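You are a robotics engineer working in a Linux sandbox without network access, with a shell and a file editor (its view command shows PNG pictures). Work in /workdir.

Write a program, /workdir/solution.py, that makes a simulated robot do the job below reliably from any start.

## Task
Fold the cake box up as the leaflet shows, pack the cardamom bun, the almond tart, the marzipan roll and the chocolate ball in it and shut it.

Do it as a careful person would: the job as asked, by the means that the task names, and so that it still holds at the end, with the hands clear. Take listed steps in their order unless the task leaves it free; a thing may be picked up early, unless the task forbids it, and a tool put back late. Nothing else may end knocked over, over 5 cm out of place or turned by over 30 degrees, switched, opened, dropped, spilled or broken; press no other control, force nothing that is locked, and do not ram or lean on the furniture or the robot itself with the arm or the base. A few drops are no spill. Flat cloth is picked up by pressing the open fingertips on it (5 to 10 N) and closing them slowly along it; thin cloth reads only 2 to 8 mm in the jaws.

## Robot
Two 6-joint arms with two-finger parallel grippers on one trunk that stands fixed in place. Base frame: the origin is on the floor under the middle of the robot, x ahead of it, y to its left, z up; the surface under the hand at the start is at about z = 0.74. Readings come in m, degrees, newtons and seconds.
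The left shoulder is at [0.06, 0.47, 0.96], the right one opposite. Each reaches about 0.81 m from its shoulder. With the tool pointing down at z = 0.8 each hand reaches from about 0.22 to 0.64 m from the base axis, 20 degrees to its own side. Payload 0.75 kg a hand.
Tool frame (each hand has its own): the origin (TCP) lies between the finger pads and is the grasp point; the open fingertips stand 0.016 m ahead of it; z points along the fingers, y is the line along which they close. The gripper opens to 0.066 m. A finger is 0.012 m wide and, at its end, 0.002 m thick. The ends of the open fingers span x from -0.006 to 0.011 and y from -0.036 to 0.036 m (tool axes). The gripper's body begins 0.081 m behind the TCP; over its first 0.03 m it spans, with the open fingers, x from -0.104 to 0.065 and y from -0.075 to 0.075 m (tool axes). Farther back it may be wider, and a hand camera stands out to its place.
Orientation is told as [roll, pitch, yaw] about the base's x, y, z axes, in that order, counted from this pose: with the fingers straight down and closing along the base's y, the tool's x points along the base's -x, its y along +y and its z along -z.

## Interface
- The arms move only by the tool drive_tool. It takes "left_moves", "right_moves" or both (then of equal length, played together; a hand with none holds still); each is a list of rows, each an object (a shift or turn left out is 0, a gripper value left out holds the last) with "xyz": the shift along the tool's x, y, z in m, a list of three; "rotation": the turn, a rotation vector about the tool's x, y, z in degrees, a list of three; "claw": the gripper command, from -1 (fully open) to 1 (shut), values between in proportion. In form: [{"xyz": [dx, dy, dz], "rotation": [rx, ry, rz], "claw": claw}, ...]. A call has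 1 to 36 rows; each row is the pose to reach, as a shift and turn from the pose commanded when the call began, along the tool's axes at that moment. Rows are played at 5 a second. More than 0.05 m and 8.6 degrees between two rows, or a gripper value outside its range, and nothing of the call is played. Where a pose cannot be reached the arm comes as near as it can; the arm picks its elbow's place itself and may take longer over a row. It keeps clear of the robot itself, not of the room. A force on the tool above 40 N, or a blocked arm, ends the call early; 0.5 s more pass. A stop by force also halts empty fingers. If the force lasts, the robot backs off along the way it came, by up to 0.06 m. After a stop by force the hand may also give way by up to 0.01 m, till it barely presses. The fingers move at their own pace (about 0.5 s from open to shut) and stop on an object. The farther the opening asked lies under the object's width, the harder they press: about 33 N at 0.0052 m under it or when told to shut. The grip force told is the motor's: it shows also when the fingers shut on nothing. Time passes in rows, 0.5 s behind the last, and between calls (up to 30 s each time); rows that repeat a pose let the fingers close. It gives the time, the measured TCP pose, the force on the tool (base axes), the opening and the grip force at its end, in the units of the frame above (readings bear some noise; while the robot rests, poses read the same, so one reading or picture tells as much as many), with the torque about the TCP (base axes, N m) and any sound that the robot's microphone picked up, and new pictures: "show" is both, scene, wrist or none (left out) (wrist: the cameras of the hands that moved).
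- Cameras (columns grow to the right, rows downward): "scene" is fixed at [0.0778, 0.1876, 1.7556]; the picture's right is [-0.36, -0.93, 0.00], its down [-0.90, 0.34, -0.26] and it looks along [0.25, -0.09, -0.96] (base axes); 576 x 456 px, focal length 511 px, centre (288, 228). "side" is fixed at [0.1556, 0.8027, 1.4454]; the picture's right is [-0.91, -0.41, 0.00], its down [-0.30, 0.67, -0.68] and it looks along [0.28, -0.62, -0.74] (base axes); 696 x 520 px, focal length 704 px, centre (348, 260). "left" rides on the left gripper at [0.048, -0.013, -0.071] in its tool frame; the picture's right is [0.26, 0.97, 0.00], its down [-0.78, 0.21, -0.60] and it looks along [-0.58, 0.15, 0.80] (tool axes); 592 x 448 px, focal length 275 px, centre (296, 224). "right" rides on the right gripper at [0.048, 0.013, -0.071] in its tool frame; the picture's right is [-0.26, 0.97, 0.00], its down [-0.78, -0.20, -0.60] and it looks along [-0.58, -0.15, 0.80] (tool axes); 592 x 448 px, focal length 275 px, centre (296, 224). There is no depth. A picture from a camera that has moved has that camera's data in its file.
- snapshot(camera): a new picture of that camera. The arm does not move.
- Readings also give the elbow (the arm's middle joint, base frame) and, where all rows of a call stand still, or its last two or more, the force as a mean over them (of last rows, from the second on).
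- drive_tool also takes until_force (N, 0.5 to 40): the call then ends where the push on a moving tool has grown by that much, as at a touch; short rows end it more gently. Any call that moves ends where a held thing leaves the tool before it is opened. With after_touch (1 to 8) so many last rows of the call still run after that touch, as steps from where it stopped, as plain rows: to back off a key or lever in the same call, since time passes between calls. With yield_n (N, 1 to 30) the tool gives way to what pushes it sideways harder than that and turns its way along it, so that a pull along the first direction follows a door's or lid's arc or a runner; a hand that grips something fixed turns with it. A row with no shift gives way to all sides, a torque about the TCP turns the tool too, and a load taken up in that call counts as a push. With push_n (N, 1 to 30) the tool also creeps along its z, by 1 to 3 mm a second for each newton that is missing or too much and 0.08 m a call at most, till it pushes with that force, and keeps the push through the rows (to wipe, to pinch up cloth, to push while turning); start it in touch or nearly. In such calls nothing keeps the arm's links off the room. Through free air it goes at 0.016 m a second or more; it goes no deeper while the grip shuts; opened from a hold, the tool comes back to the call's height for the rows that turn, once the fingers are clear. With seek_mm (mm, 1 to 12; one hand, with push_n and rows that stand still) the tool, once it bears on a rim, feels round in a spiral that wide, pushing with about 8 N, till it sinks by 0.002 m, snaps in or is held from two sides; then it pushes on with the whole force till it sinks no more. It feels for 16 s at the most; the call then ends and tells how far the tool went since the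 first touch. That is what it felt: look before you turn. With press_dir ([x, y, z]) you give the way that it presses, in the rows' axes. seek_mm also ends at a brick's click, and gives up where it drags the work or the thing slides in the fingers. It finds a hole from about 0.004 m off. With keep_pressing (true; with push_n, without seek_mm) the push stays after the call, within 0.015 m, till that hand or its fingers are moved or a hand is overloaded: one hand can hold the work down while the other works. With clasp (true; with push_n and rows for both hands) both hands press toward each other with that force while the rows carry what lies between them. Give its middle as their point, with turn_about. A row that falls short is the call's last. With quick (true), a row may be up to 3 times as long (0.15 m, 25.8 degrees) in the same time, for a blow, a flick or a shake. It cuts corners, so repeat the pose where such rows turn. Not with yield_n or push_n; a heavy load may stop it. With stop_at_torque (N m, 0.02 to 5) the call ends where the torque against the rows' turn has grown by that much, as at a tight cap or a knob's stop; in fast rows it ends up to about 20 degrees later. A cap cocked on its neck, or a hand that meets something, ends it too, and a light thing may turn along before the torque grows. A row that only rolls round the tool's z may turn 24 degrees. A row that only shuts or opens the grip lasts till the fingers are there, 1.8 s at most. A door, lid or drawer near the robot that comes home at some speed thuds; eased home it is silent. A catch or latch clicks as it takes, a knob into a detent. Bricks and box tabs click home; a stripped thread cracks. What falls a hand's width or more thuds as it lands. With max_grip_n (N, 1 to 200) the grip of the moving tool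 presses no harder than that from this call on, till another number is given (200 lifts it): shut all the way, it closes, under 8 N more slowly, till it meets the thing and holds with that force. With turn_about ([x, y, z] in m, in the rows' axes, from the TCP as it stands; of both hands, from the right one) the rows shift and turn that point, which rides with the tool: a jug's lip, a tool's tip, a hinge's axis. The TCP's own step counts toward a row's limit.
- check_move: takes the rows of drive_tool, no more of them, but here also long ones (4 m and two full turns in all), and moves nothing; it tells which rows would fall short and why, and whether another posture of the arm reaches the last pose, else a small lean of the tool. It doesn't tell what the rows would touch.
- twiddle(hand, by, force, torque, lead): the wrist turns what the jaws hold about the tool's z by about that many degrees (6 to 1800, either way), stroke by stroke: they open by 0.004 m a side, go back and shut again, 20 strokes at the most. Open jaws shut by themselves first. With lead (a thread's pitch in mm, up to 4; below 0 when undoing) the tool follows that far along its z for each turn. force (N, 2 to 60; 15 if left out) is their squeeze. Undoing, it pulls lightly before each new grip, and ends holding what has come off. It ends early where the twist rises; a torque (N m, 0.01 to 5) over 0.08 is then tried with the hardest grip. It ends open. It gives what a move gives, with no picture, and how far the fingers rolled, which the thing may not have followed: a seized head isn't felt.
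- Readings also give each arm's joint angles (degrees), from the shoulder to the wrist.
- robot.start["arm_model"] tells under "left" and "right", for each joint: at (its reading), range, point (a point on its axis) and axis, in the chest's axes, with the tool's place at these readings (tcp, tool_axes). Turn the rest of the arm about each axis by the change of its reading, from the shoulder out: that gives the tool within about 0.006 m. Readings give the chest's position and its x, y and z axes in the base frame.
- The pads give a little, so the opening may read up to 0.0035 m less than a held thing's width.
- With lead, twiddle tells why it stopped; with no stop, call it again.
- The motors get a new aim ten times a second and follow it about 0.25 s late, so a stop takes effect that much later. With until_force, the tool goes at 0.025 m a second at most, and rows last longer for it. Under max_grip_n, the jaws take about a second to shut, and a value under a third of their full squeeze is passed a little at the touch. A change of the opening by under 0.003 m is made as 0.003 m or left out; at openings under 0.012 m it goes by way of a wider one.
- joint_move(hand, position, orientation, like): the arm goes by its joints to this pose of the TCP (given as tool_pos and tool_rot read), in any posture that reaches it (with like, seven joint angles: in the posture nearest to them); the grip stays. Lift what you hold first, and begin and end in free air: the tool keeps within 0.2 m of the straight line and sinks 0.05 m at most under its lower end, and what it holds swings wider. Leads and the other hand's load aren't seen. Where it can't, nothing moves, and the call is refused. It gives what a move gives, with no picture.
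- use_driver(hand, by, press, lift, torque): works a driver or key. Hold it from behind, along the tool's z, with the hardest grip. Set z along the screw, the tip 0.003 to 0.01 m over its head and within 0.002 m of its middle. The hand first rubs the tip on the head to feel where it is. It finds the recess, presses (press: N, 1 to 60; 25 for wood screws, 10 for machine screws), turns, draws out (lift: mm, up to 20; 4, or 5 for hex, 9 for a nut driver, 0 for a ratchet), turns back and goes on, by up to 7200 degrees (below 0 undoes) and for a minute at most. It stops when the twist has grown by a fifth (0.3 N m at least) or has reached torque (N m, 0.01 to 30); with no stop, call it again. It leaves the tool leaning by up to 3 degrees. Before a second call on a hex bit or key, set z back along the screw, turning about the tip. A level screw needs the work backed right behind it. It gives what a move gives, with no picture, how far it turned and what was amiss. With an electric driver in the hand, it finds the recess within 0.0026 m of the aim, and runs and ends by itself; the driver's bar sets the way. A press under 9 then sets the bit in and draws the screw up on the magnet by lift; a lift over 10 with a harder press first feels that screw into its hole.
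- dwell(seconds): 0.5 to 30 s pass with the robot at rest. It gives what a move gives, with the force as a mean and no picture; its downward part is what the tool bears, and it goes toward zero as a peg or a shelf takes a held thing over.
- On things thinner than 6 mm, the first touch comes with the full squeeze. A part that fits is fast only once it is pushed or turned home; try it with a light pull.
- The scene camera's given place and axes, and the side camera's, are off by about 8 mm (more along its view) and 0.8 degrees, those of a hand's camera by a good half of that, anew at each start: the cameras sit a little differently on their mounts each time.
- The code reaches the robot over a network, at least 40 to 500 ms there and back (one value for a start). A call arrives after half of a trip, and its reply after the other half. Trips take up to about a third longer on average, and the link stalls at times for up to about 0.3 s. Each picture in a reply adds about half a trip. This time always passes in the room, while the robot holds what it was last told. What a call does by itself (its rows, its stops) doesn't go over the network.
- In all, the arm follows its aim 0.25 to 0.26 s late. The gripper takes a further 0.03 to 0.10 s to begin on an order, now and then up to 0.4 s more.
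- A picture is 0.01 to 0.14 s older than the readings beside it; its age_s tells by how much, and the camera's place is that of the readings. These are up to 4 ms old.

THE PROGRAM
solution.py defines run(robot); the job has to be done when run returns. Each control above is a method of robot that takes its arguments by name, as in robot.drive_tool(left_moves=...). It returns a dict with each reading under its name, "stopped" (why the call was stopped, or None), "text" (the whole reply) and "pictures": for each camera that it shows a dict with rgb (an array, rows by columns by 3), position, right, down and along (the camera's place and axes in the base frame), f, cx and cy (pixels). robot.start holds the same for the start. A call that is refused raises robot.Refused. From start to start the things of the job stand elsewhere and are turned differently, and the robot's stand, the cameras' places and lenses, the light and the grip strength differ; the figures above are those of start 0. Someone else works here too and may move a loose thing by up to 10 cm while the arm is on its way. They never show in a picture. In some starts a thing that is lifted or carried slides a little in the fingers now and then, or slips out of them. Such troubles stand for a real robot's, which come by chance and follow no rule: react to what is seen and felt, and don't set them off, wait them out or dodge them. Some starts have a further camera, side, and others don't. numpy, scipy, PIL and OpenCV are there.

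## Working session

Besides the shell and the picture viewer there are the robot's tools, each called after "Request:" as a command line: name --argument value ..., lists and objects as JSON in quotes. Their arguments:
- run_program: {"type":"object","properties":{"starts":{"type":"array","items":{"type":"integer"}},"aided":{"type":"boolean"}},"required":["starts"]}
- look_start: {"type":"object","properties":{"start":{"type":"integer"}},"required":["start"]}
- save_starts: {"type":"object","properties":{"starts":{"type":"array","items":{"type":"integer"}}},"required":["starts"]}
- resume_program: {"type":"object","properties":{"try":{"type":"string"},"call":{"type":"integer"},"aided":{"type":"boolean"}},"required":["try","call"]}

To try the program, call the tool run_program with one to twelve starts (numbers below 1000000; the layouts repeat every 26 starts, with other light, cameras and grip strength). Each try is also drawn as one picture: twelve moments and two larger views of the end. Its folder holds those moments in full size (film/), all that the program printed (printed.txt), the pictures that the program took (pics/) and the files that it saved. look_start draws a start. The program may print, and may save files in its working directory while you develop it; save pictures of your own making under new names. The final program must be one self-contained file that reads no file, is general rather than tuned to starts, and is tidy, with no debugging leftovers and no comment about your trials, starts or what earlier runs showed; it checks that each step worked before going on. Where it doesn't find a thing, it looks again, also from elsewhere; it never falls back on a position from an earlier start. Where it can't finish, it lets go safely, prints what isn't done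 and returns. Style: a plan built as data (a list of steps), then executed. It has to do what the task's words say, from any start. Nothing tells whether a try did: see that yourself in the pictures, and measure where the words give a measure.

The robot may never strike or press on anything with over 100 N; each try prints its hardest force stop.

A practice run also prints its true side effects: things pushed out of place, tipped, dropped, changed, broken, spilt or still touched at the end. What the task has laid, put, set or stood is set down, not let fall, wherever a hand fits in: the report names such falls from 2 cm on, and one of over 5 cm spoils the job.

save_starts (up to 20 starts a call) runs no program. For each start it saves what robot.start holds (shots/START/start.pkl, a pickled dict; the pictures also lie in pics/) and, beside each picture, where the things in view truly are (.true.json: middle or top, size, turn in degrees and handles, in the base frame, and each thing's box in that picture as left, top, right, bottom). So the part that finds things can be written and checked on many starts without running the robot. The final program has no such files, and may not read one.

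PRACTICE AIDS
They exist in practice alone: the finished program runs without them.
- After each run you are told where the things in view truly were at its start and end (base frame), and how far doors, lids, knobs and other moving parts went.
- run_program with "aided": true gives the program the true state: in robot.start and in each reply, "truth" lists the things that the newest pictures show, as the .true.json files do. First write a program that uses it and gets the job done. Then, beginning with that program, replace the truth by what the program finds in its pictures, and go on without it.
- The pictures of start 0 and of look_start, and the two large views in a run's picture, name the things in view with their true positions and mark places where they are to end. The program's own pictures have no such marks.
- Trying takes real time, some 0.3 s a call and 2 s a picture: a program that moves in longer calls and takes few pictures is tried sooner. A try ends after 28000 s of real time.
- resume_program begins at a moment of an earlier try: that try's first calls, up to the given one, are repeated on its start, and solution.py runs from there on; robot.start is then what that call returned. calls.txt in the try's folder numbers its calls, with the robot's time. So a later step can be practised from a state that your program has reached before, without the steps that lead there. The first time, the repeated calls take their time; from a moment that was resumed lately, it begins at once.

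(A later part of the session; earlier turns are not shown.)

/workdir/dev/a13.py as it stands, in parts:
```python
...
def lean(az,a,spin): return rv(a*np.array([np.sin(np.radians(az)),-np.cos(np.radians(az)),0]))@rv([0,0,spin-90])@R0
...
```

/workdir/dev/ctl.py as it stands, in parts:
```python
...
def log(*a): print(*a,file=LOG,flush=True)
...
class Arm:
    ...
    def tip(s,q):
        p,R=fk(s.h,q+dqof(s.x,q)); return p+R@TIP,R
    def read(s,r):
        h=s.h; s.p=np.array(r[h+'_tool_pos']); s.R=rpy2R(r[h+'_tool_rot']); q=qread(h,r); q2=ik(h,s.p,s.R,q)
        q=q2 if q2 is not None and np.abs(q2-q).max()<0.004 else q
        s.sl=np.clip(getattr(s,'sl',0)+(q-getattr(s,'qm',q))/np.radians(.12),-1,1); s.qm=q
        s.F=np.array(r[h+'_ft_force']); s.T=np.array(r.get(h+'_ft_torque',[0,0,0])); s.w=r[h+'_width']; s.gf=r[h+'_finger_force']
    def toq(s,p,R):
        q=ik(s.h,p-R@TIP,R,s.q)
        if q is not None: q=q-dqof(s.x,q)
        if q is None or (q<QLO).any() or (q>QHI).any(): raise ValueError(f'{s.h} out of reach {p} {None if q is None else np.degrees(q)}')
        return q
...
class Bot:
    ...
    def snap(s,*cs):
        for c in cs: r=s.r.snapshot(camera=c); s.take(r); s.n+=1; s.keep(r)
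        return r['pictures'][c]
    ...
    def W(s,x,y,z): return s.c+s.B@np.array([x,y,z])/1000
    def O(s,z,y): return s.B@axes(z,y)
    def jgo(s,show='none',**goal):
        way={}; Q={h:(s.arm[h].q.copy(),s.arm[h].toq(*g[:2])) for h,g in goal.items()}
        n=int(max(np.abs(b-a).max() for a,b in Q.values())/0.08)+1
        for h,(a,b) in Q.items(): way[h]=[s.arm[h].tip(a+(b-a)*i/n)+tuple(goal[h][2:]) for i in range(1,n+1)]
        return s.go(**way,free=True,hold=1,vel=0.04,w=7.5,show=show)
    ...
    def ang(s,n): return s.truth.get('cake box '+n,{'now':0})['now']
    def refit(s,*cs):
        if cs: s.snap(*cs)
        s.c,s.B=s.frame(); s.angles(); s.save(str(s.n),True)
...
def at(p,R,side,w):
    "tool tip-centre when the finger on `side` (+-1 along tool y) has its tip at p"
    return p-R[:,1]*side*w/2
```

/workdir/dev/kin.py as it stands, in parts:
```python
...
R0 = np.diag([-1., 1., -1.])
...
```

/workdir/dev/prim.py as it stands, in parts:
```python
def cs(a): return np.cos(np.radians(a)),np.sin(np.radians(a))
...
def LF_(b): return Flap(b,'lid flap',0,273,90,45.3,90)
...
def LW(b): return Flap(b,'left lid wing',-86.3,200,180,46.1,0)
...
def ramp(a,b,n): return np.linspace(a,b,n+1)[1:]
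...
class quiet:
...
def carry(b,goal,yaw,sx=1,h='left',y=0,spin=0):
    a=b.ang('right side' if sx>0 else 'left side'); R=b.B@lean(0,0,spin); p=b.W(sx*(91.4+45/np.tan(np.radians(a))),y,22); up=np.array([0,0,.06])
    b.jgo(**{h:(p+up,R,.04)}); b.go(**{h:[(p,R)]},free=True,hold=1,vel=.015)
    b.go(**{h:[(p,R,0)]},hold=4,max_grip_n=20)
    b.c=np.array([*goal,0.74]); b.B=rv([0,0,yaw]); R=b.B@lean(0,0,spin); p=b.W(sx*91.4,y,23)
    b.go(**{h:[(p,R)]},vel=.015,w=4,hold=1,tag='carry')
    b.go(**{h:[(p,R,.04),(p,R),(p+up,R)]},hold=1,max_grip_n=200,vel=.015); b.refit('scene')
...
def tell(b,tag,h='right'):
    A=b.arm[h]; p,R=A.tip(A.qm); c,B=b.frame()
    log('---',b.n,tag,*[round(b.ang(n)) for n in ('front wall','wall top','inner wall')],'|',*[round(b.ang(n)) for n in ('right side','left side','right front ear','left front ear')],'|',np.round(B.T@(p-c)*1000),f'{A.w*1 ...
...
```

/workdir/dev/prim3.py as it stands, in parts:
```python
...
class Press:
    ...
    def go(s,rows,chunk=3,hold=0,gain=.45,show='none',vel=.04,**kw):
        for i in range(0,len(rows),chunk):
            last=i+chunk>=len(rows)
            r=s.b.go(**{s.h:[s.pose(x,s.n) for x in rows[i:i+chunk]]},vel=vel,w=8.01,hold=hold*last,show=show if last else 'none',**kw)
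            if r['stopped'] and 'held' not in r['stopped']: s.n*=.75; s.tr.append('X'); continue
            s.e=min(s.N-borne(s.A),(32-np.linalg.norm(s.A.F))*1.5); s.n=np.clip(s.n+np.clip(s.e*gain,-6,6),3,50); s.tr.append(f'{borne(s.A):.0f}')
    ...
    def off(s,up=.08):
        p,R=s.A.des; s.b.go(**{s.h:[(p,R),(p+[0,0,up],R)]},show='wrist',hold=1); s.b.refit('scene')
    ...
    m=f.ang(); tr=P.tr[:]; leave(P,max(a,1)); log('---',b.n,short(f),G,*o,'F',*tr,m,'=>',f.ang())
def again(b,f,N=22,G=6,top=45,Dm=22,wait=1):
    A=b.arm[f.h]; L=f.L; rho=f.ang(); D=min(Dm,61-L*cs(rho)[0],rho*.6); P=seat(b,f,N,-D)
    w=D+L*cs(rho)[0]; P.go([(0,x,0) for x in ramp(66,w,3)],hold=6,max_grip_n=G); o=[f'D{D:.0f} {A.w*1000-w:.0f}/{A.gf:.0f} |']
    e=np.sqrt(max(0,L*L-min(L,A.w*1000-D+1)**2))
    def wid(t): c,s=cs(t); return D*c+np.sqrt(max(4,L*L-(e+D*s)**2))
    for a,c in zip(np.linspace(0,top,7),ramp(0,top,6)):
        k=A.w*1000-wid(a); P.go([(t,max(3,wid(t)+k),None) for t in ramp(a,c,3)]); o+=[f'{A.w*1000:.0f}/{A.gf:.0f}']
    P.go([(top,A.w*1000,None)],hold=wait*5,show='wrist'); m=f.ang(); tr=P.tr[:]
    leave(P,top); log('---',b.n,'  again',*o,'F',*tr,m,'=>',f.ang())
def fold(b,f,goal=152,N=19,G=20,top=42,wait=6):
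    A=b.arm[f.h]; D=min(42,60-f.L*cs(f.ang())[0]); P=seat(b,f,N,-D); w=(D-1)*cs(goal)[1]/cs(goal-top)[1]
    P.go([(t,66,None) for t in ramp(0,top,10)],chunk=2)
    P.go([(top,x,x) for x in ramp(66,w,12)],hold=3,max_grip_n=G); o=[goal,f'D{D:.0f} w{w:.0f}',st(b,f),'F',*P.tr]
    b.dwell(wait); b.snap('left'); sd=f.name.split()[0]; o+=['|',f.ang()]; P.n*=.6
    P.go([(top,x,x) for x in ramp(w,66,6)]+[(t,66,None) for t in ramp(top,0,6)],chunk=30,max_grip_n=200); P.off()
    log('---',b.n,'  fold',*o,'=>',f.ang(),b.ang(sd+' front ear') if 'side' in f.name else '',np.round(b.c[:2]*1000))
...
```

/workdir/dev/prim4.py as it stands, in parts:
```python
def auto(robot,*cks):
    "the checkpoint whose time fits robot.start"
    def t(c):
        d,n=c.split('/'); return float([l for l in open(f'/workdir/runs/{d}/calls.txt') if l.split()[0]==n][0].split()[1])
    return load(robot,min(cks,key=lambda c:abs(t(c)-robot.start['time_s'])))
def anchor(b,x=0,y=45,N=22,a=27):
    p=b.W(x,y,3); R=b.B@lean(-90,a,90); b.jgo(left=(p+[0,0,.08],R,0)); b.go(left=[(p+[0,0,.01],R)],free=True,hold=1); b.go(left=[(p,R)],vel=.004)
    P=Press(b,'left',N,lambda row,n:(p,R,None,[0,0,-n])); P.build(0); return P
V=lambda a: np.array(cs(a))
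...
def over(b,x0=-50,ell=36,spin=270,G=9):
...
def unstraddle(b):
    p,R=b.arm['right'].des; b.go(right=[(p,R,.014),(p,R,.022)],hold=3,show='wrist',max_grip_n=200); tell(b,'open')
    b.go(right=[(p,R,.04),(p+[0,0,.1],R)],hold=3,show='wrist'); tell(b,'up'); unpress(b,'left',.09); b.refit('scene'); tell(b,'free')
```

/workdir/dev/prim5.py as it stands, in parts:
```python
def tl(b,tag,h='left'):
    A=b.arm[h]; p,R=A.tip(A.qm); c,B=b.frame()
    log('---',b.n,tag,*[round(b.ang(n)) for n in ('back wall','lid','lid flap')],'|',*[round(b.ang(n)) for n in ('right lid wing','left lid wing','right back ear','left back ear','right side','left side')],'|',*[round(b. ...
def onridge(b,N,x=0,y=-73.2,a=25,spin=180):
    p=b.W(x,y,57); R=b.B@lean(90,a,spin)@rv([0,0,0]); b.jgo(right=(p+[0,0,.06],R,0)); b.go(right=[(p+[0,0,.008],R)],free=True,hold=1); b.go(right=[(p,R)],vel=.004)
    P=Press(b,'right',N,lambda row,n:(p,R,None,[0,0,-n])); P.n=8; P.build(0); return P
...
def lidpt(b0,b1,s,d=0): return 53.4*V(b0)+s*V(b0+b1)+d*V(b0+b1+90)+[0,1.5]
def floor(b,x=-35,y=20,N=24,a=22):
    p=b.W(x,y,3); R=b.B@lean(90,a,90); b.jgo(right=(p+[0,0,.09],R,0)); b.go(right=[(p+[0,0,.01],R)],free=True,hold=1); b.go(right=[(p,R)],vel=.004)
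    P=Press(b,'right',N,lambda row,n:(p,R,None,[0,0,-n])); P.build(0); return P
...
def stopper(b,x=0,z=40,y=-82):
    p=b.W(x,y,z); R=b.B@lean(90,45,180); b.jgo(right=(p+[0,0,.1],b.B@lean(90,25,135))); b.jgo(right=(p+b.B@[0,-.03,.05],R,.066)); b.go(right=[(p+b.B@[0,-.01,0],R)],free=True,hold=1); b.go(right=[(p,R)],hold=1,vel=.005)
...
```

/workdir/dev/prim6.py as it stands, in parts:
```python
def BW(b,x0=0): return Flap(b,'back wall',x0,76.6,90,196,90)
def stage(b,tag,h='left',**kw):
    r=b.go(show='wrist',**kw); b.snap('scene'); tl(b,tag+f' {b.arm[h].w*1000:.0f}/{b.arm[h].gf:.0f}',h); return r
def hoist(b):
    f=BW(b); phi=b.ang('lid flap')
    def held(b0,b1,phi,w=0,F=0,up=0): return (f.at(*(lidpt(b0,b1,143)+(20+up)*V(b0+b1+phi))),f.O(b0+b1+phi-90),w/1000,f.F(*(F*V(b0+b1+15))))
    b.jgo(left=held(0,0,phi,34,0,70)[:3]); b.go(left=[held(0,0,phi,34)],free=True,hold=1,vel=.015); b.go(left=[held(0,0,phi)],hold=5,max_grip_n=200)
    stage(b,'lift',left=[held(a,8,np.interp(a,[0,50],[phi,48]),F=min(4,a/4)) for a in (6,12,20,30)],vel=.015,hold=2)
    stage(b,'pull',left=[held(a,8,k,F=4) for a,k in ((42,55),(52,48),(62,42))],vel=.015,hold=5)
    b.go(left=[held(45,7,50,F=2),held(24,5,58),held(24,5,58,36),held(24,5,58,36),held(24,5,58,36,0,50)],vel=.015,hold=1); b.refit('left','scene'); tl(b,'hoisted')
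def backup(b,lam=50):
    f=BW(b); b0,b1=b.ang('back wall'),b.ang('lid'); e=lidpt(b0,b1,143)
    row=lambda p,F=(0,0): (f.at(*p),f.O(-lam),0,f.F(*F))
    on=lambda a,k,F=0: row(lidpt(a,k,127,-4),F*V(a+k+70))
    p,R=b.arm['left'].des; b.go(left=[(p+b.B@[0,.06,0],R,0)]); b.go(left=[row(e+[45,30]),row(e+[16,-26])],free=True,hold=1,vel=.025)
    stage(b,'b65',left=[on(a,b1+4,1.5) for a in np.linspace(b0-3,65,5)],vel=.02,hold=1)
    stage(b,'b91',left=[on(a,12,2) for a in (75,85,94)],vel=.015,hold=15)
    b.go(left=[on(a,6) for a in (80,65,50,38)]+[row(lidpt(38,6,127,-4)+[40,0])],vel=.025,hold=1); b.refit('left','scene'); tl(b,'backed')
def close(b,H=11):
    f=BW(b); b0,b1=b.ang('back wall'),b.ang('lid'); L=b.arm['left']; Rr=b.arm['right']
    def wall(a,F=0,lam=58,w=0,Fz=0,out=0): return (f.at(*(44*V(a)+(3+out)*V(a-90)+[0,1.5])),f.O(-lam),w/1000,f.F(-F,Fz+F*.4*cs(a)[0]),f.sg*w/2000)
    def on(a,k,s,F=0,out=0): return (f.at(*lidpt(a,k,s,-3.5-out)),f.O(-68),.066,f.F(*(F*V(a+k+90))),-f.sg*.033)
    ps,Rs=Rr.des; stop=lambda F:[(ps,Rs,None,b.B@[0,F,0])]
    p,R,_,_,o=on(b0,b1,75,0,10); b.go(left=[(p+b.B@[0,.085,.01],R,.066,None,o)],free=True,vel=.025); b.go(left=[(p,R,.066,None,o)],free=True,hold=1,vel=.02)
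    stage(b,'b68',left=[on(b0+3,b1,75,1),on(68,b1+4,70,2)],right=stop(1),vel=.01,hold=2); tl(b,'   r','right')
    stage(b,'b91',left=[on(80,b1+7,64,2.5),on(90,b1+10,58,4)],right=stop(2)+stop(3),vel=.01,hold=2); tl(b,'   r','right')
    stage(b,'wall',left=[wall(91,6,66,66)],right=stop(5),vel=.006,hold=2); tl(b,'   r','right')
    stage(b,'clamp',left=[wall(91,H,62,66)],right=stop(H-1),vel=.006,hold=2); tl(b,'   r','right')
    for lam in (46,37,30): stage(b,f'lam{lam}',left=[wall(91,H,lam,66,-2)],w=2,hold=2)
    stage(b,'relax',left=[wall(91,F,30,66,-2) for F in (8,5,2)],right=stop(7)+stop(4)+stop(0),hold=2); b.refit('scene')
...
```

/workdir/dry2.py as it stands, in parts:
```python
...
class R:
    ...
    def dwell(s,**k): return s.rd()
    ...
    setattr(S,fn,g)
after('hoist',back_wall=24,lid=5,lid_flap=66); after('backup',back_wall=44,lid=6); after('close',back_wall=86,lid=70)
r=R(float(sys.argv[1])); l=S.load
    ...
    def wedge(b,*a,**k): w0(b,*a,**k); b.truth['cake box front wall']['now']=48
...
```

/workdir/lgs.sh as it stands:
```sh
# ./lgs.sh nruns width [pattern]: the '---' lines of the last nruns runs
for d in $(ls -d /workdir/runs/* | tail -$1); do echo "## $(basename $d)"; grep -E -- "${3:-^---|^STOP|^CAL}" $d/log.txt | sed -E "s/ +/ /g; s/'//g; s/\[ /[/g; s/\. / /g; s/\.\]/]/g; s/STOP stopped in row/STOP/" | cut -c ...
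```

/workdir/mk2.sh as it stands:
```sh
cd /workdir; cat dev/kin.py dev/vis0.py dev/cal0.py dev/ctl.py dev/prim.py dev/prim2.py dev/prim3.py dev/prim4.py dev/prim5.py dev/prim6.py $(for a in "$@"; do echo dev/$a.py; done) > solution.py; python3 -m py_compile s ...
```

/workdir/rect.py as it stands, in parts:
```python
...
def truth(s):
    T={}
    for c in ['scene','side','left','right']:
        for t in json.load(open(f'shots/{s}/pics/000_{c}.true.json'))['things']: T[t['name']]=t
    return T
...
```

```bash
cd /workdir
python3 - <<'E'
s=open('/workdir/dev/prim3.py').read()
s=s.replace("def again(b,f,N=22,G=6,top=45,Dm=22,wait=1):","def again(b,f,N=22,G=6,top=45,Dm=22,wait=1,most=None):")
s=s.replace("w=D+L*cs(rho)[0]; P.go([(0,x,0) for x in ramp(66,w,3)]","least=0 if most is None else D*cs(top)[0]+L*cs(most-top)[0]-3\n    w=D+L*cs(rho)[0]; P.go([(0,x,least) for x in ramp(66,w,3)]")
open('/workdir/dev/prim3.py','w').write(s)
s=open('/workdir/dev/prim6.py').read()
a=s.index("    stage(b,'b68'")
new='''    dn=np.array([0,0,-1.5]); low=lambda r:r[:3]+(r[3]+dn,r[4])
    stage(b,'b68',left=[on(b0+3,b1,75,1),low(on(68,b1+4,70,1.5))],vel=.01,hold=2); tl(b,'   r','right')
    stage(b,'b91',left=[low(on(80,b1+7,64,2)),low(on(90,b1+10,58,2.5))],right=stop(.5)+stop(1),vel=.01,hold=2); tl(b,'   r','right')
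    stage(b,'wall',left=[wall(91,H,64,66,-1.5)],right=stop(H-1),vel=.006,hold=2); tl(b,'   r','right')
    for lam in (46,33): stage(b,f'lam{lam}',left=[wall(91,H,lam,66,-2)],w=2.5,hold=2)
    stage(b,'relax',left=[wall(91,1,31,66,-2)],right=stop(0),hold=2); b.refit('scene')
def tuck(b,want=106):
    f=BW(b); Rr=b.arm['right']; L=b.arm['left']; Rs=Rr.des[1]
    b0,b1,phi=[b.ang(n) for n in ('back wall','lid','lid flap')]; e=lidpt(b0,b1,143); al=b0+b1+phi
    row=lambda p,F=(0,0): (f.at(*p),Rs,None,f.F(*F))
    on=lambda a,d=0,F=0: row(e+29*V(a)+(5+d)*V(a-90),(F,0))
    pl,Rl=L.des; o=f.sg*.033; left=lambda R,Fy,Fz:[(pl+Rl[:,1]*o,R,None,f.F(-Fy,-Fz),o)]
    b.go(right=[row((-190,45)),on(al,18)],free=True,hold=1,vel=.015)
    stage(b,'flap','right',right=[on(al),on((al+250)/2,0,1),on(250,0,2)],vel=.008,hold=2)
    F=2; v=-76.6-66
    for i in range(4):
        y=(b.B.T@(Rr.tip(Rr.qm)[0]-L.tip(L.qm)[0]-L.tip(L.qm)[1][:,1]*o))[1]*1000+3; err=v-y
        if err<1.5: break
        F+=min(2,err*.15); stage(b,f'in {err:.1f} {F:.1f}','right',right=[row((v,on(262)[0][2]*1000-740),(F,0))],left=left(Rl,F,2),vel=.006,hold=2)
    stage(b,'down','right',right=[row((v,61),(F,-2))],left=left(f.O(-20),F,2),vel=.006,w=3,hold=2)
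    stage(b,'off','right',right=[row((v-22,66)),row((v-26,110))],left=left(f.O(-20),1,3),vel=.012,hold=1)
    stage(b,'lam9',left=left(f.O(-9),1,4),w=3,hold=2)
    stage(b,'top','right',right=[row((-120,110)),row((-120,80))],vel=.015,hold=1,free=True)
    stage(b,'press','right',right=[row((-120,55),(0,-8))],vel=.006,hold=5)
    p,R=L.des; b.go(left=[(p+b.B@[0,.008,.004],R),(p+b.B@[0,.08,.12],R)],hold=1,vel=.02); b.dwell(15); b.refit('scene'); tl(b,'held')
    stage(b,'gone','right',right=[row((-120,58)),row((-130,100)),row((-200,170))],vel=.008,hold=1)
    for t in (5,25): b.dwell(t); b.snap('scene'); tl(b,'end')
SLOTS=[('cardamom bun',22,32,151),('almond tart',-22,-15,174),('marzipan roll',50,-14,155),('chocolate ball',-46,38,205)]
def pack(b,name,x,y,sp,G=3):
    A=b.arm['right']; b.snap('scene'); t=b.truth[name]; l,w,_=t['size']; c=np.array([*t['centre'][:2],.752]); up=np.array([0,0,1.])
    for lam in (20,23,26,29,32):
        Rp=b.B@lean(sp-90,lam,sp); pp=b.W(x,y,11.5)
        try: qp=A.toq(pp,Rp); A.toq(pp+up*.075,Rp); break
        except ValueError: pass
    best=[]
    for s in (t['yaw']+np.array([90,-90]) if l>w+.005 else np.arange(0,360,20)):
        try: q=A.toq(c,lean(s-90,lam,s))
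        except ValueError: continue
        if abs(q[4])>.3: best.append((np.abs(q-qp)[3:].sum(),s))
    s=min(best)[1]; R=lean(s-90,lam,s); wide=min(.066,w+.02)
    b.jgo(right=(c+up*.07,R,wide)); b.go(right=[(c+up*.03,R)],free=True,hold=1,show='wrist'); b.go(right=[(c,R)],vel=.008,hold=1,free=True)
    r=b.go(right=[(c,R,0)],hold=9,max_grip_n=G,show='wrist'); o=[lam,round(s),f'{A.w*1000:.1f}/{A.gf:.1f}',np.round((A.tip(A.qm)[0]-c)*1000,1)]
    b.go(right=[(c+up*.075,R)],vel=.015,show='wrist'); o+=[f'{A.w*1000:.1f}/{A.gf:.1f}',b.truth[name]['centre'],b.truth[name]['tilt']]
    b.jgo(right=(pp+up*.075,Rp)); b.go(right=[(pp+up*.015,Rp)],vel=.012,free=True,hold=1); b.go(right=[(pp,Rp)],vel=.005,hold=1,show='wrist'); o+=[f'{A.w*1000:.1f}/{A.gf:.1f}',np.round((A.tip(A.qm)[0]-pp)*1000,1),b.truth[name]['centre'][2]]
    b.go(right=[(pp,Rp,A.w+.009)],hold=3); b.go(right=[(pp-Rp[:,2]*.02,Rp),(pp+up*.085-Rp[:,2]*.02,Rp)],vel=.015,hold=1,show='wrist',max_grip_n=200); b.refit('scene')
    t=b.truth[name]; log('---',b.n,name,*o,'=>',np.round(b.B.T@(t['centre']-b.c)*1000),t['tilt'],np.round(b.c[:2]*1000))
'''
s=s[:a]+new
s=s.replace("def close(b,H=11)","def close(b,H=4.5)").replace("np.interp(a,[0,50],[phi,48])","np.interp(a,[0,50],[phi,45])").replace("((42,55),(52,48),(62,42))","((42,45),(52,43),(62,40))").replace("held(45,7,50,F=2),held(24,5,58),held(24,5,58,36),held(24,5,58,36),held(24,5,58,36,0,50)","held(45,7,45,F=2),held(24,3,phi),held(24,3,phi,36),held(24,3,phi,36),held(24,3,phi,36,0,50)")
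open('/workdir/dev/prim6.py','w').write(s)
E
cat > dev/e49.py <<'E'
def run(robot):
    b=auto(robot,'062_start48/1554')
    with quiet():
      try:
        carry(b,(.41,.2),0); fold(b,LW(b),152); carry(b,(.37,.15),3)
        for i in range(4):
            if b.ang('lid flap')<42: again(b,LF_(b),most=98)
        carry(b,(.335,.11),-5); b.refit('scene'); tl(b,'creased')
        anchor(b,-20); b.refit('scene'); tell(b,'anchored'); wedge(b); b.refit('scene')
        over(b); unstraddle(b)
        P=onridge(b,20); b.snap('right'); tell(b,'ridge'); P.off(); tell(b,'off')
        b.jgo(left=(np.array([0.33,0.35,0.95]),R0)); P=floor(b,N=19); b.refit('scene'); hoist(b); backup(b); P.off(.1)
        for s in SLOTS: pack(b,*s)
        stopper(b); b.refit('scene'); close(b); tuck(b)
      except ValueError as e: log('---',b.n,str(e)[:300])
E
./mk2.sh e49; sed -i "s/lid_flap=66/lid_flap=46/" dry2.py; python3 dry2.py 1340 9 | cut -c1-150
```

```text
--- 2033 top 30/5 86 70 46 | 88 65 80 82 88 89 | 48 8 3 [  0. -43.  80.] [0. 0. 0.] box [335. 110.] -5 
TEXT ['']
--- 2036 press 30/5 86 70 46 | 88 65 80 82 88 89 | 48 8 3 [  0. -43.  55.] [0. 0. 8.] box [335. 110.] -5 
TEXT ['']
--- 2040 held 86 70 46 | 88 65 80 82 88 89 | 48 8 3 [ -0. 126. 171.] [0. 0. 0.] box [335. 110.] -5 
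TEXT ['']
--- 2043 gone 30/5 86 70 46 | 88 65 80 82 88 89 | 48 8 3 [   0. -123.  170.] [0. 0. 0.] box [335. 110.] -5 
--- 2045 end 86 70 46 | 88 65 80 82 88 89 | 48 8 3 [ -0. 126. 171.] [0. 0. 0.] box [335. 110.] -5 
--- 2047 end 86 70 46 | 88 65 80 82 88 89 | 48 8 3 [ -0. 126. 171.] [0. 0. 0.] box [335. 110.] -5 
```

Request:
resume_program --try "062_start48" --call 1554 --aided true

```text
start 48: the program ran to its end; ended at 1682 s after 350 calls; force stops 42, the hardest at 61 N; side effects: cake bun broken; cake roll broken; chocolate ball was let fall 4 cm into its place; picture: runs/071_start48/film.png
truly, at the start (base frame, m): cake box middle [0.378, 0.155, 0.741], turned 2.0 degrees; cardamom bun middle [0.369, -0.141, 0.757], turned -163.0 degrees; cake box inside top [0.378, 0.156, 0.743], turned 2.0 degrees; almond tart middle [0.316, -0.253, 0.757], turned -79.0 degrees; marzipan roll middle [0.399, -0.229, 0.756], turned -68.0 degrees; chocolate ball middle [0.288, -0.162, 0.759], turned -163.0 degrees; cake box front wall middle [0.381, 0.052, 0.741], turned to -0.0 degrees (shut 90.0, open 0.0); cake box left side middle [0.26, 0.151, 0.741], turned to -0.0 degrees (shut 90.0, open 0.0); cake box wall top middle [0.382, 0.022, 0.741], turned to -0.0 degrees (shut 90.0, open 0.0); cake box left front ear middle [0.263, 0.049, 0.741], turned to -0.0 degrees (shut 90.0, open 0.0); cake box inner wall middle [0.383, -0.008, 0.741], turned to -0.0 degrees (shut 90.0, open 0.0); cake tray middle [0.344, -0.198, 0.745], turned -163.0 degrees; cake box back wall middle [0.375, 0.258, 0.741], turned to -0.0 degrees (shut 90.0, open 0.0); cake box right side middle [0.496, 0.159, 0.741], turned to -0.0 degrees (shut 90.0, open 0.0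); cake box right front ear middle [0.499, 0.056, 0.741], turned to -0.0 degrees (shut 90.0, open 0.0); cake box left back ear middle [0.257, 0.253, 0.741], turned to 0.0 degrees (shut 90.0, open 0.0)
truly, at the end (base frame, m): cake box middle [0.492, -0.122, 0.749], turned 45.0 degrees; cardamom bun middle [0.365, -0.19, 0.751], turned 177.0 degrees; cake box inside top [0.491, -0.121, 0.75], turned 45.0 degrees; almond tart middle [0.315, -0.259, 0.757], turned -80.0 degrees; marzipan roll middle [0.409, -0.229, 0.751], turned -75.0 degrees; chocolate ball middle [0.314, -0.212, 0.759], turned -95.0 degrees; cake box left back ear middle [0.391, -0.114, 0.786], turned to 81.6 degrees (shut 90.0, open 0.0); cake box left side middle [0.425, -0.189, 0.782], turned to 76.7 degrees (shut 90.0, open 0.0); cake tray middle [0.351, -0.194, 0.745], turned -165.0 degrees; cake box left lid wing middle [0.316, -0.058, 0.846], turned to 89.2 degrees (shut 90.0, open 0.0); cake box left front ear middle [0.503, -0.229, 0.786], turned to 70.4 degrees (shut 90.0, open 0.0); cake box back wall middle [0.424, -0.052, 0.764], turned to 36.1 degrees (shut 90.0, open 0.0); cake box lid middle [0.371, 0.008, 0.821], turned to -1.3 degrees (shut 90.0, open 0.0); cake box inner wall middle [0.573, -0.196, 0.811], turned to 52.6 degrees (shut 90.0, open 0.0); cake box right back ear middle [0.486, -0.018, 0.774], turned to 80.0 degrees (shut 90.0, open 0.0); cake box front wall middle [0.562, -0.19, 0.765], turned to 38.4 degrees (shut 90.0, open 0.0)
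truly, parts that move: cake box front wall turns from 90 (shut) to 0 (open) degrees: -0 at the start, -0.5 to 95.2 on the way, 38.4 at the end; cake box left side turns from 90 (shut) to 0 (open) degrees: -0 at the start, -0 to 148.9 on the way, 76.7 at the end; cake box wall top turns from 90 (shut) to 0 (open) degrees: -0 at the start, -0 to 58.7 on the way, 26 at the end; cake box left front ear turns from 90 (shut) to 0 (open) degrees: -0 at the start, -37.4 to 128.5 on the way, 70.4 at the end; cake box inner wall turns from 90 (shut) to 0 (open) degrees: -0 at the start, -0 to 102 on the way, 52.6 at the end; cake box back wall turns from 90 (shut) to 0 (open) degrees: -0 at the start, -1.3 to 90.7 on the way, 36.1 at the end; cake box right side turns from 90 (shut) to 0 (open) degrees: -0 at the start, -0 to 148.5 on the way, 81.5 at the end; cake box right front ear turns from 90 (shut) to 0 (open) degrees: -0 at the start, -35.2 to 141.1 on the way, 79.4 at the end
```

```bash
cd /workdir; ./lgs.sh 1 170 '^---|^STOP|^TEXT'
```

```text
## 071_start48
STOP 2 (left hand): the force on the tool passed i
--- 1602 fold 152 D41 w20 17.6/0 z1.4 t40.9 F26 F n23 8 14 15 X 10 11 9 10 9 | 152.4 => 89.6 [415 198]
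STOP 3 (left hand): the force on the tool passed i
STOP 3 (left hand): the force on the tool passed i
--- 1648 again D16 -4/9 | 49/5 44/10 52/0 49/0 45/0 44/0 F n21 12 10 19 X X 20 20 19 27.2 => 27.2
STOP 3 (left hand): the force on the tool passed i
STOP 4 (left hand): the force on the tool passed i
STOP 4 (left hand): the force on the tool passed i
--- 1681 again D16 1/7 | 55/7 51/9 38/0 35/0 29/1 27/0 F n26 18 15 23 20 X X X 16 113.4 => 60.5
--- 1693 creased 0 0 60 | 88 90 80 82 88 88 | 0 8 3 [90 1 80] [-1 1 -8] box [334 111] -5 
--- 1704 anchored 0 8 3 | 88 88 80 72 | [2 -466 246] 65.9/0 [-1 0 -0] box [332 112] -5 
--- 1710 in 0 8 3 | 88 88 80 72 | [1 -153 26] 65.9/0 [-5 -8 6] box [332 112] -5 
--- 1712 up 9 17 9 | 88 88 80 72 | [1 -136 47] 65.9/0 [-1 -3 -7] box [332 112] -5 
--- 1714 root 8 17 9 | 88 88 80 72 | [-3 -114 26] 65.9/0 [-6 -10 6] box [332 113] -5 
--- 1716 w30 34 11 6 | 86 82 80 74 | [-2 -90 46] 65.9/0 [-1 -5 -10] box [332 113] -5 
--- 1718 w60 68 11 6 | 83 78 86 84 | [-5 -70 66] 65.9/0 [1 -4 -10] box [332 113] -5 
--- 1720 w88 95 11 6 | 81 77 133 116 | [-8 -50 75] 65.9/0 [-8 -21 6] box [332 114] -5 
--- 1722 free 49 11 6 | 81 77 80 76 | [-1 -149 105] 65.9/0 [6 10 -8] box [332 114] -5 
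--- 1733 h88 95 27 13 | 79 77 125 114 | [-56 -57 75] 0.0/26 [-6 -19 4] box [332 114] -5 
--- 1735 r90 91 59 18 | 82 82 103 103 | [-54 -61 59] 37.4/3 [-6 -10 8] box [332 114] -5 
--- 1737 r120 92 43 57 | 83 83 101 102 | [-52 -58 51] 41.3/0 [-10 -23 18] box [332 114] -5 
STOP 5 (right hand): the force on the tool passed 
--- 1739 r150 87 51 88 | 86 86 89 89 | [-52 -61 29] 35.8/3 [7 23 -5] box [332 113] -5 1
--- 1741 open 88 50 102 | 87 87 89 89 | [-52 -68 33] 22.4/2 [-1 -4 -6] box [332 120] -4 
--- 1743 up 52 29 55 | 87 87 89 85 | [-52 -66 141] 40.3/0 [-0 -2 -7] box [332 119] -4 
--- 1746 free 52 29 55 | 87 87 85 85 | [-52 -66 142] 40.3/0 [1 1 -6] box [332 119] -4 
--- 1757 ridge 40 38 82 | 87 87 83 83 | [1 -75 61] 0.0/24 [4 9 19] box [332 119] -4 2
--- 1760 off 46 29 55 | 87 87 84 84 | [2 -74 140] 0.0/24 [-1 1 -7] box [332 119] -4 
--- 1790 lift 2/33 32 6 47 | 88 89 80 82 87 84 | 39 38 85 [1 233 140] [-0 -13 -24] box [334 125] -4 
--- 1793 pull 2/33 61 5 38 | 88 89 84 84 87 83 | 39 38 51 [0 140 211] [-14 5 -16] box [338 125] -5 3
--- 1797 hoisted 23 5 55 | 88 89 81 83 83 83 | 39 26 51 [-1 258 167] [1 -1 -9] box [338 124] -5 
--- 1804 b65 0/26 65 9 55 | 88 89 84 85 83 83 | 39 26 51 [2 139 180] [1 3 -9] box [338 124] -5 
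--- 1807 b91 0/26 91 13 55 | 88 89 92 92 83 83 | 39 26 51 [5 41 191] [-8 6 2] box [338 123] -5 
--- 1811 backed 40 0 55 | 88 89 81 83 82 83 | 39 26 51 [-5 254 119] [-10 -4 4] box [338 123] -5 
--- 1836 cardamom bun 20 140 63.0/1.8 [4.6 7.1 11.8] 44.2/0.1 [0.367, -0.149, 0.753] 1 0.0/12.6 [0.6 -0.7 -1.5] 0.753 => [-68 -12 13] 1 [410 -95]
--- 1858 almond tart 20 -169 55.0/2.7 [0.7 2.9 1 ] 38.4/0.1 [0.31, -0.264, 0.757] 0 0.0/0.2 [0.7 2.5 7.7] 0.757 => [-136 -20 17] 0 [408 -169]
--- 1880 marzipan roll 20 -157 36.2/6.6 [2.7 2.7 9.6] 14.7/0.0 [0.403, -0.228, 0.751] 3 0.0/0.8 [-2 1.9 0.9] 0.751 => [-19 -35 11] 3 [407 -189]
STOP 5 (right hand): the held thing left the tool;
--- 1904 chocolate ball 20 240 28.2/2.5 [-3.4 1.4 -2.5] 0.0/1.2 [0.314, -0.212, 0.759] 170 0.0/1.0 [1.4 0.7 5 ] 0.759 => [-190 62 19] 170 [492 -122]
--- 1904 right out of reach [0.55 -0.1806 0.88 ] None
```

```bash
cd /workdir
for d in $(ls -d runs/05[4-9]* runs/06* runs/07*); do echo $(basename $d) $(stat -c %y $d/solution.py | cut -c12-19) $(stat -c %y $d/film.png | cut -c12-19) $(tail -1 $d/calls.txt | cut -d' ' -f1,2) $(ls $d/pics | grep -c png); done | paste - -; nproc; df -h . | tail -1; python3 -c "import scipy,cv2,numpy,sys;print(scipy.__version__,cv2.__version__,numpy.__version__,sys.version)"
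```

```text
054_start45 11:48:07 00:00:00 156 212.3 38	054_start71 11:48:07 00:00:00 141 194.2 36
054_start97 11:48:07 00:00:00 180 229.9 41	055_start28 11:59:26 00:00:00 388 515.5 44
055_start48 11:59:26 00:00:00 305 279.9 36	055_start50 11:59:25 00:00:00 568 595.5 57
056_start28 12:11:07 00:00:00 183 226.0 11	056_start31 12:11:06 00:00:00 183 203.4 11
057_start28 12:18:57 00:00:00 790 1057.7 96	057_start45 12:18:58 00:00:00 519 580.8 90
057_start48 12:18:58 00:00:00 615 631.6 88	058_start28 14:07:03 00:00:00 182 246.2 14
058_start48 14:07:03 00:00:00 184 178.8 14	059_start28 14:22:19 00:00:00 169 263.1 33
059_start29 14:22:18 00:00:00 278 369.1 48	059_start45 14:22:20 00:00:00 218 253.9 41
059_start48 14:22:20 00:00:00 209 244.6 39	060_start28 14:32:38 00:00:00 396 559.3 62
060_start45 14:32:39 00:00:00 1188 1264.9 193	060_start48 14:32:38 00:00:00 1304 1320.1 189
061_start29 15:14:42 00:00:00 321 299.1 17	061_start48 15:14:42 00:00:00 321 238.2 17
062_start28 15:42:50 00:00:00 989 1271.1 105	062_start45 15:42:51 00:00:00 1181 1050.8 119
062_start48 15:42:51 00:00:00 1554 1336.7 146	063_start45 16:46:07 00:00:00 1255 1131.8 25
064_start45 17:24:27 00:00:00 1242 1119.4 21	065_start45 17:30:47 00:00:00 1453 1354.2 49
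066_start45 17:41:21 00:00:00 1365 1246.8 1	067_start45 17:45:19 00:00:00 1458 1347.4 45
068_start45 17:54:19 00:00:00 1507 1441.5 28	069_start45 18:08:40 00:00:00 1487 1366.6 64
070_start45 18:16:15 00:00:00 1474 1358.3 55	071_start48 18:24:45 00:00:00 1904 1682.3 77
2
/dev/vda        252G  3.2G   79G   4% /
1.16.1 4.12.0 2.3.5 3.13.15 (main, Aug  5 2026, 12:25:43) [GCC 15.3.0]
```

```bash
cd /workdir; cat dev/a10.py; python3 dev/a10.py; cat dev/t3.py; ls runs/062_start45/pics | head -40 | paste - - - - - - - -; cat runs/062_start45/pics/$(ls runs/062_start45/pics | grep left.json | sed -n 10p); ls runs/062_start45/*.ck | wc -l
```

```text
import json,glob,numpy as np
for s in range(26):
    T={}
    for f in glob.glob(f'shots/{s}/pics/*.true.json'):
        d=json.load(open(f)); 
        for t in (d if isinstance(d,list) else d.get('things',[])): T[t['name']]=t
    b=T['cake box']; L=T.get('cake box leaflet'); tr=T.get('cake tray')
    o=f"{s:2d} box {b['centre'][0]:.3f} {b['centre'][1]:.3f} {b['yaw']:4.0f} "
    if L:
        a=np.radians(L['yaw']+90); n=np.array([np.cos(a),np.sin(a)]); u=np.array([-n[1],n[0]]); c=np.array(L['centre'][:2])-n*.076
        p,q=c-u*.21,c+u*.21; o+=f"| foot ({p[0]:.3f},{p[1]:.3f}) ({q[0]:.3f},{q[1]:.3f}) "
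    if tr: o+=f"| tray {tr['centre'][0]:.3f} {tr['centre'][1]:.3f} {tr['yaw']:.0f}"
    print(o, 'side' if glob.glob(f'shots/{s}/pics/*side.png') else '')
 0 box 0.313 0.167  -15 | tray 0.452 -0.149 -157 side
 1 box 0.360 0.041    7 | tray 0.455 -0.321 -13 side
 2 box 0.364 0.149   -4 | tray 0.459 -0.251 -89 side
 3 box 0.373 0.099   -2 | tray 0.460 -0.217 -41 side
 4 box 0.289 0.186   15 | tray 0.444 -0.190 22 side
 5 box 0.344 0.155   11 | tray 0.428 -0.162 -127 side
 6 box 0.418 0.093   12  side
 7 box 0.320 0.179   23 | tray 0.420 -0.175 -122 side
 8 box 0.250 0.158   34 | foot (0.534,-0.024) (0.520,0.396) | tray 0.377 -0.229 -96 side
 9 box 0.248 0.113   30 | foot (0.503,-0.176) (0.525,0.244) | tray 0.318 -0.272 22 side
10 box 0.385 0.105    6 | tray 0.474 -0.295 98 side
11 box 0.337 0.249  -27  side
12 box 0.292 0.198   27 | foot (0.597,-0.008) (0.531,0.407) | tray 0.449 -0.210 18 side
13 box 0.285 0.204   21 | foot (0.575,-0.107) (0.575,0.313) | tray 0.413 -0.151 -104 side
14 box 0.299 0.220  -16 | tray 0.425 -0.167 -120 side
15 box 0.307 0.123  -18 | tray 0.436 -0.254 -5 side
16 box 0.407 0.261   13  side
17 box 0.457 0.190  -19 | tray 0.418 -0.149 176 side
18 box 0.305 0.243   20 | foot (0.486,0.061) (0.602,0.465)  side
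19 box 0.314 0.130   -5 | tray 0.367 -0.235 47 side
20 box 0.445 0.101   -2 | tray 0.474 -0.232 178 side
21 box 0.330 0.185   33 | tray 0.344 -0.204 23 side
22 box 0.378 0.155    2 | tray 0.344 -0.198 -163 side
23 box 0.448 0.181    2 | tray 0.361 -0.132 160 side
24 box 0.418 0.211   -3 | tray 0.402 -0.197 175 side
25 box 0.384 0.087  -10 | tray 0.446 -0.227 96 side
import pickle,numpy as np,cv2
from PIL import Image
def proj(p,P):
    d=P-p['position']; z=d@p['along']
    return p['cx']+p['f']*(d@p['right'])/z, p['cy']+p['f']*(d@p['down'])/z
k=.0032; ys=np.arange(.55,-.45,-k); xs=np.arange(.72,.1,-k); Y,X=np.meshgrid(ys,xs); out=[]
for s in range(26):
    d=pickle.load(open(f'shots/{s}/start.pkl','rb')); p=d['pictures']['scene']
    u,v=proj(p,np.stack([X,Y,X*0+.74],-1)); im=cv2.remap(p['rgb'],u.astype('f4'),v.astype('f4'),cv2.INTER_LINEAR)
    cv2.line(im,(0,int((.72-.5)/k)),(999,int((.72-.5)/k)),(255,0,0)); cv2.line(im,(int(.55/k),0),(int(.55/k),999),(0,0,255))
    cv2.putText(im,f"{s} {'S' if 'side' in d['pictures'] else ''}",(3,14),0,.5,(255,255,0)); out.append(im)
out+= [out[0]*0]*4
Image.fromarray(np.vstack([np.hstack(out[i:i+5]) for i in range(0,30,5)])).save('v/a.png')
000_left.json	000_left.png	000_right.json	000_right.png	000_scene.json	000_scene.png	000_side.json	000_side.png
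003_scene.json	003_scene.png	005_left.json	005_left.png	007_left.json	007_left.png	010_left.json	010_left.png
013_left.json	013_left.png	015_left.json	015_left.png	018_left.json	018_left.png	023_right.json	023_right.png
025_right.json	025_right.png	028_right.json	028_right.png	030_right.json	030_right.png	033_right.json	033_right.png
038_right.json	038_right.png	054_scene.json	054_scene.png	082_left.json	082_left.png	083_scene.json	083_scene.png
{"position": [0.2942, 0.2646, 0.9121], "right": [0.9654, 0.2599, 0.0182], "down": [0.1988, -0.7799, 0.5934], "along": [0.1685, -0.5693, -0.8047], "f": 274.7, "cx": 296.0, "cy": 224.0, "age_s": 0.041}42
```

```bash
cd /workdir; python3 dev/t3.py
```

```text
(no output)
```

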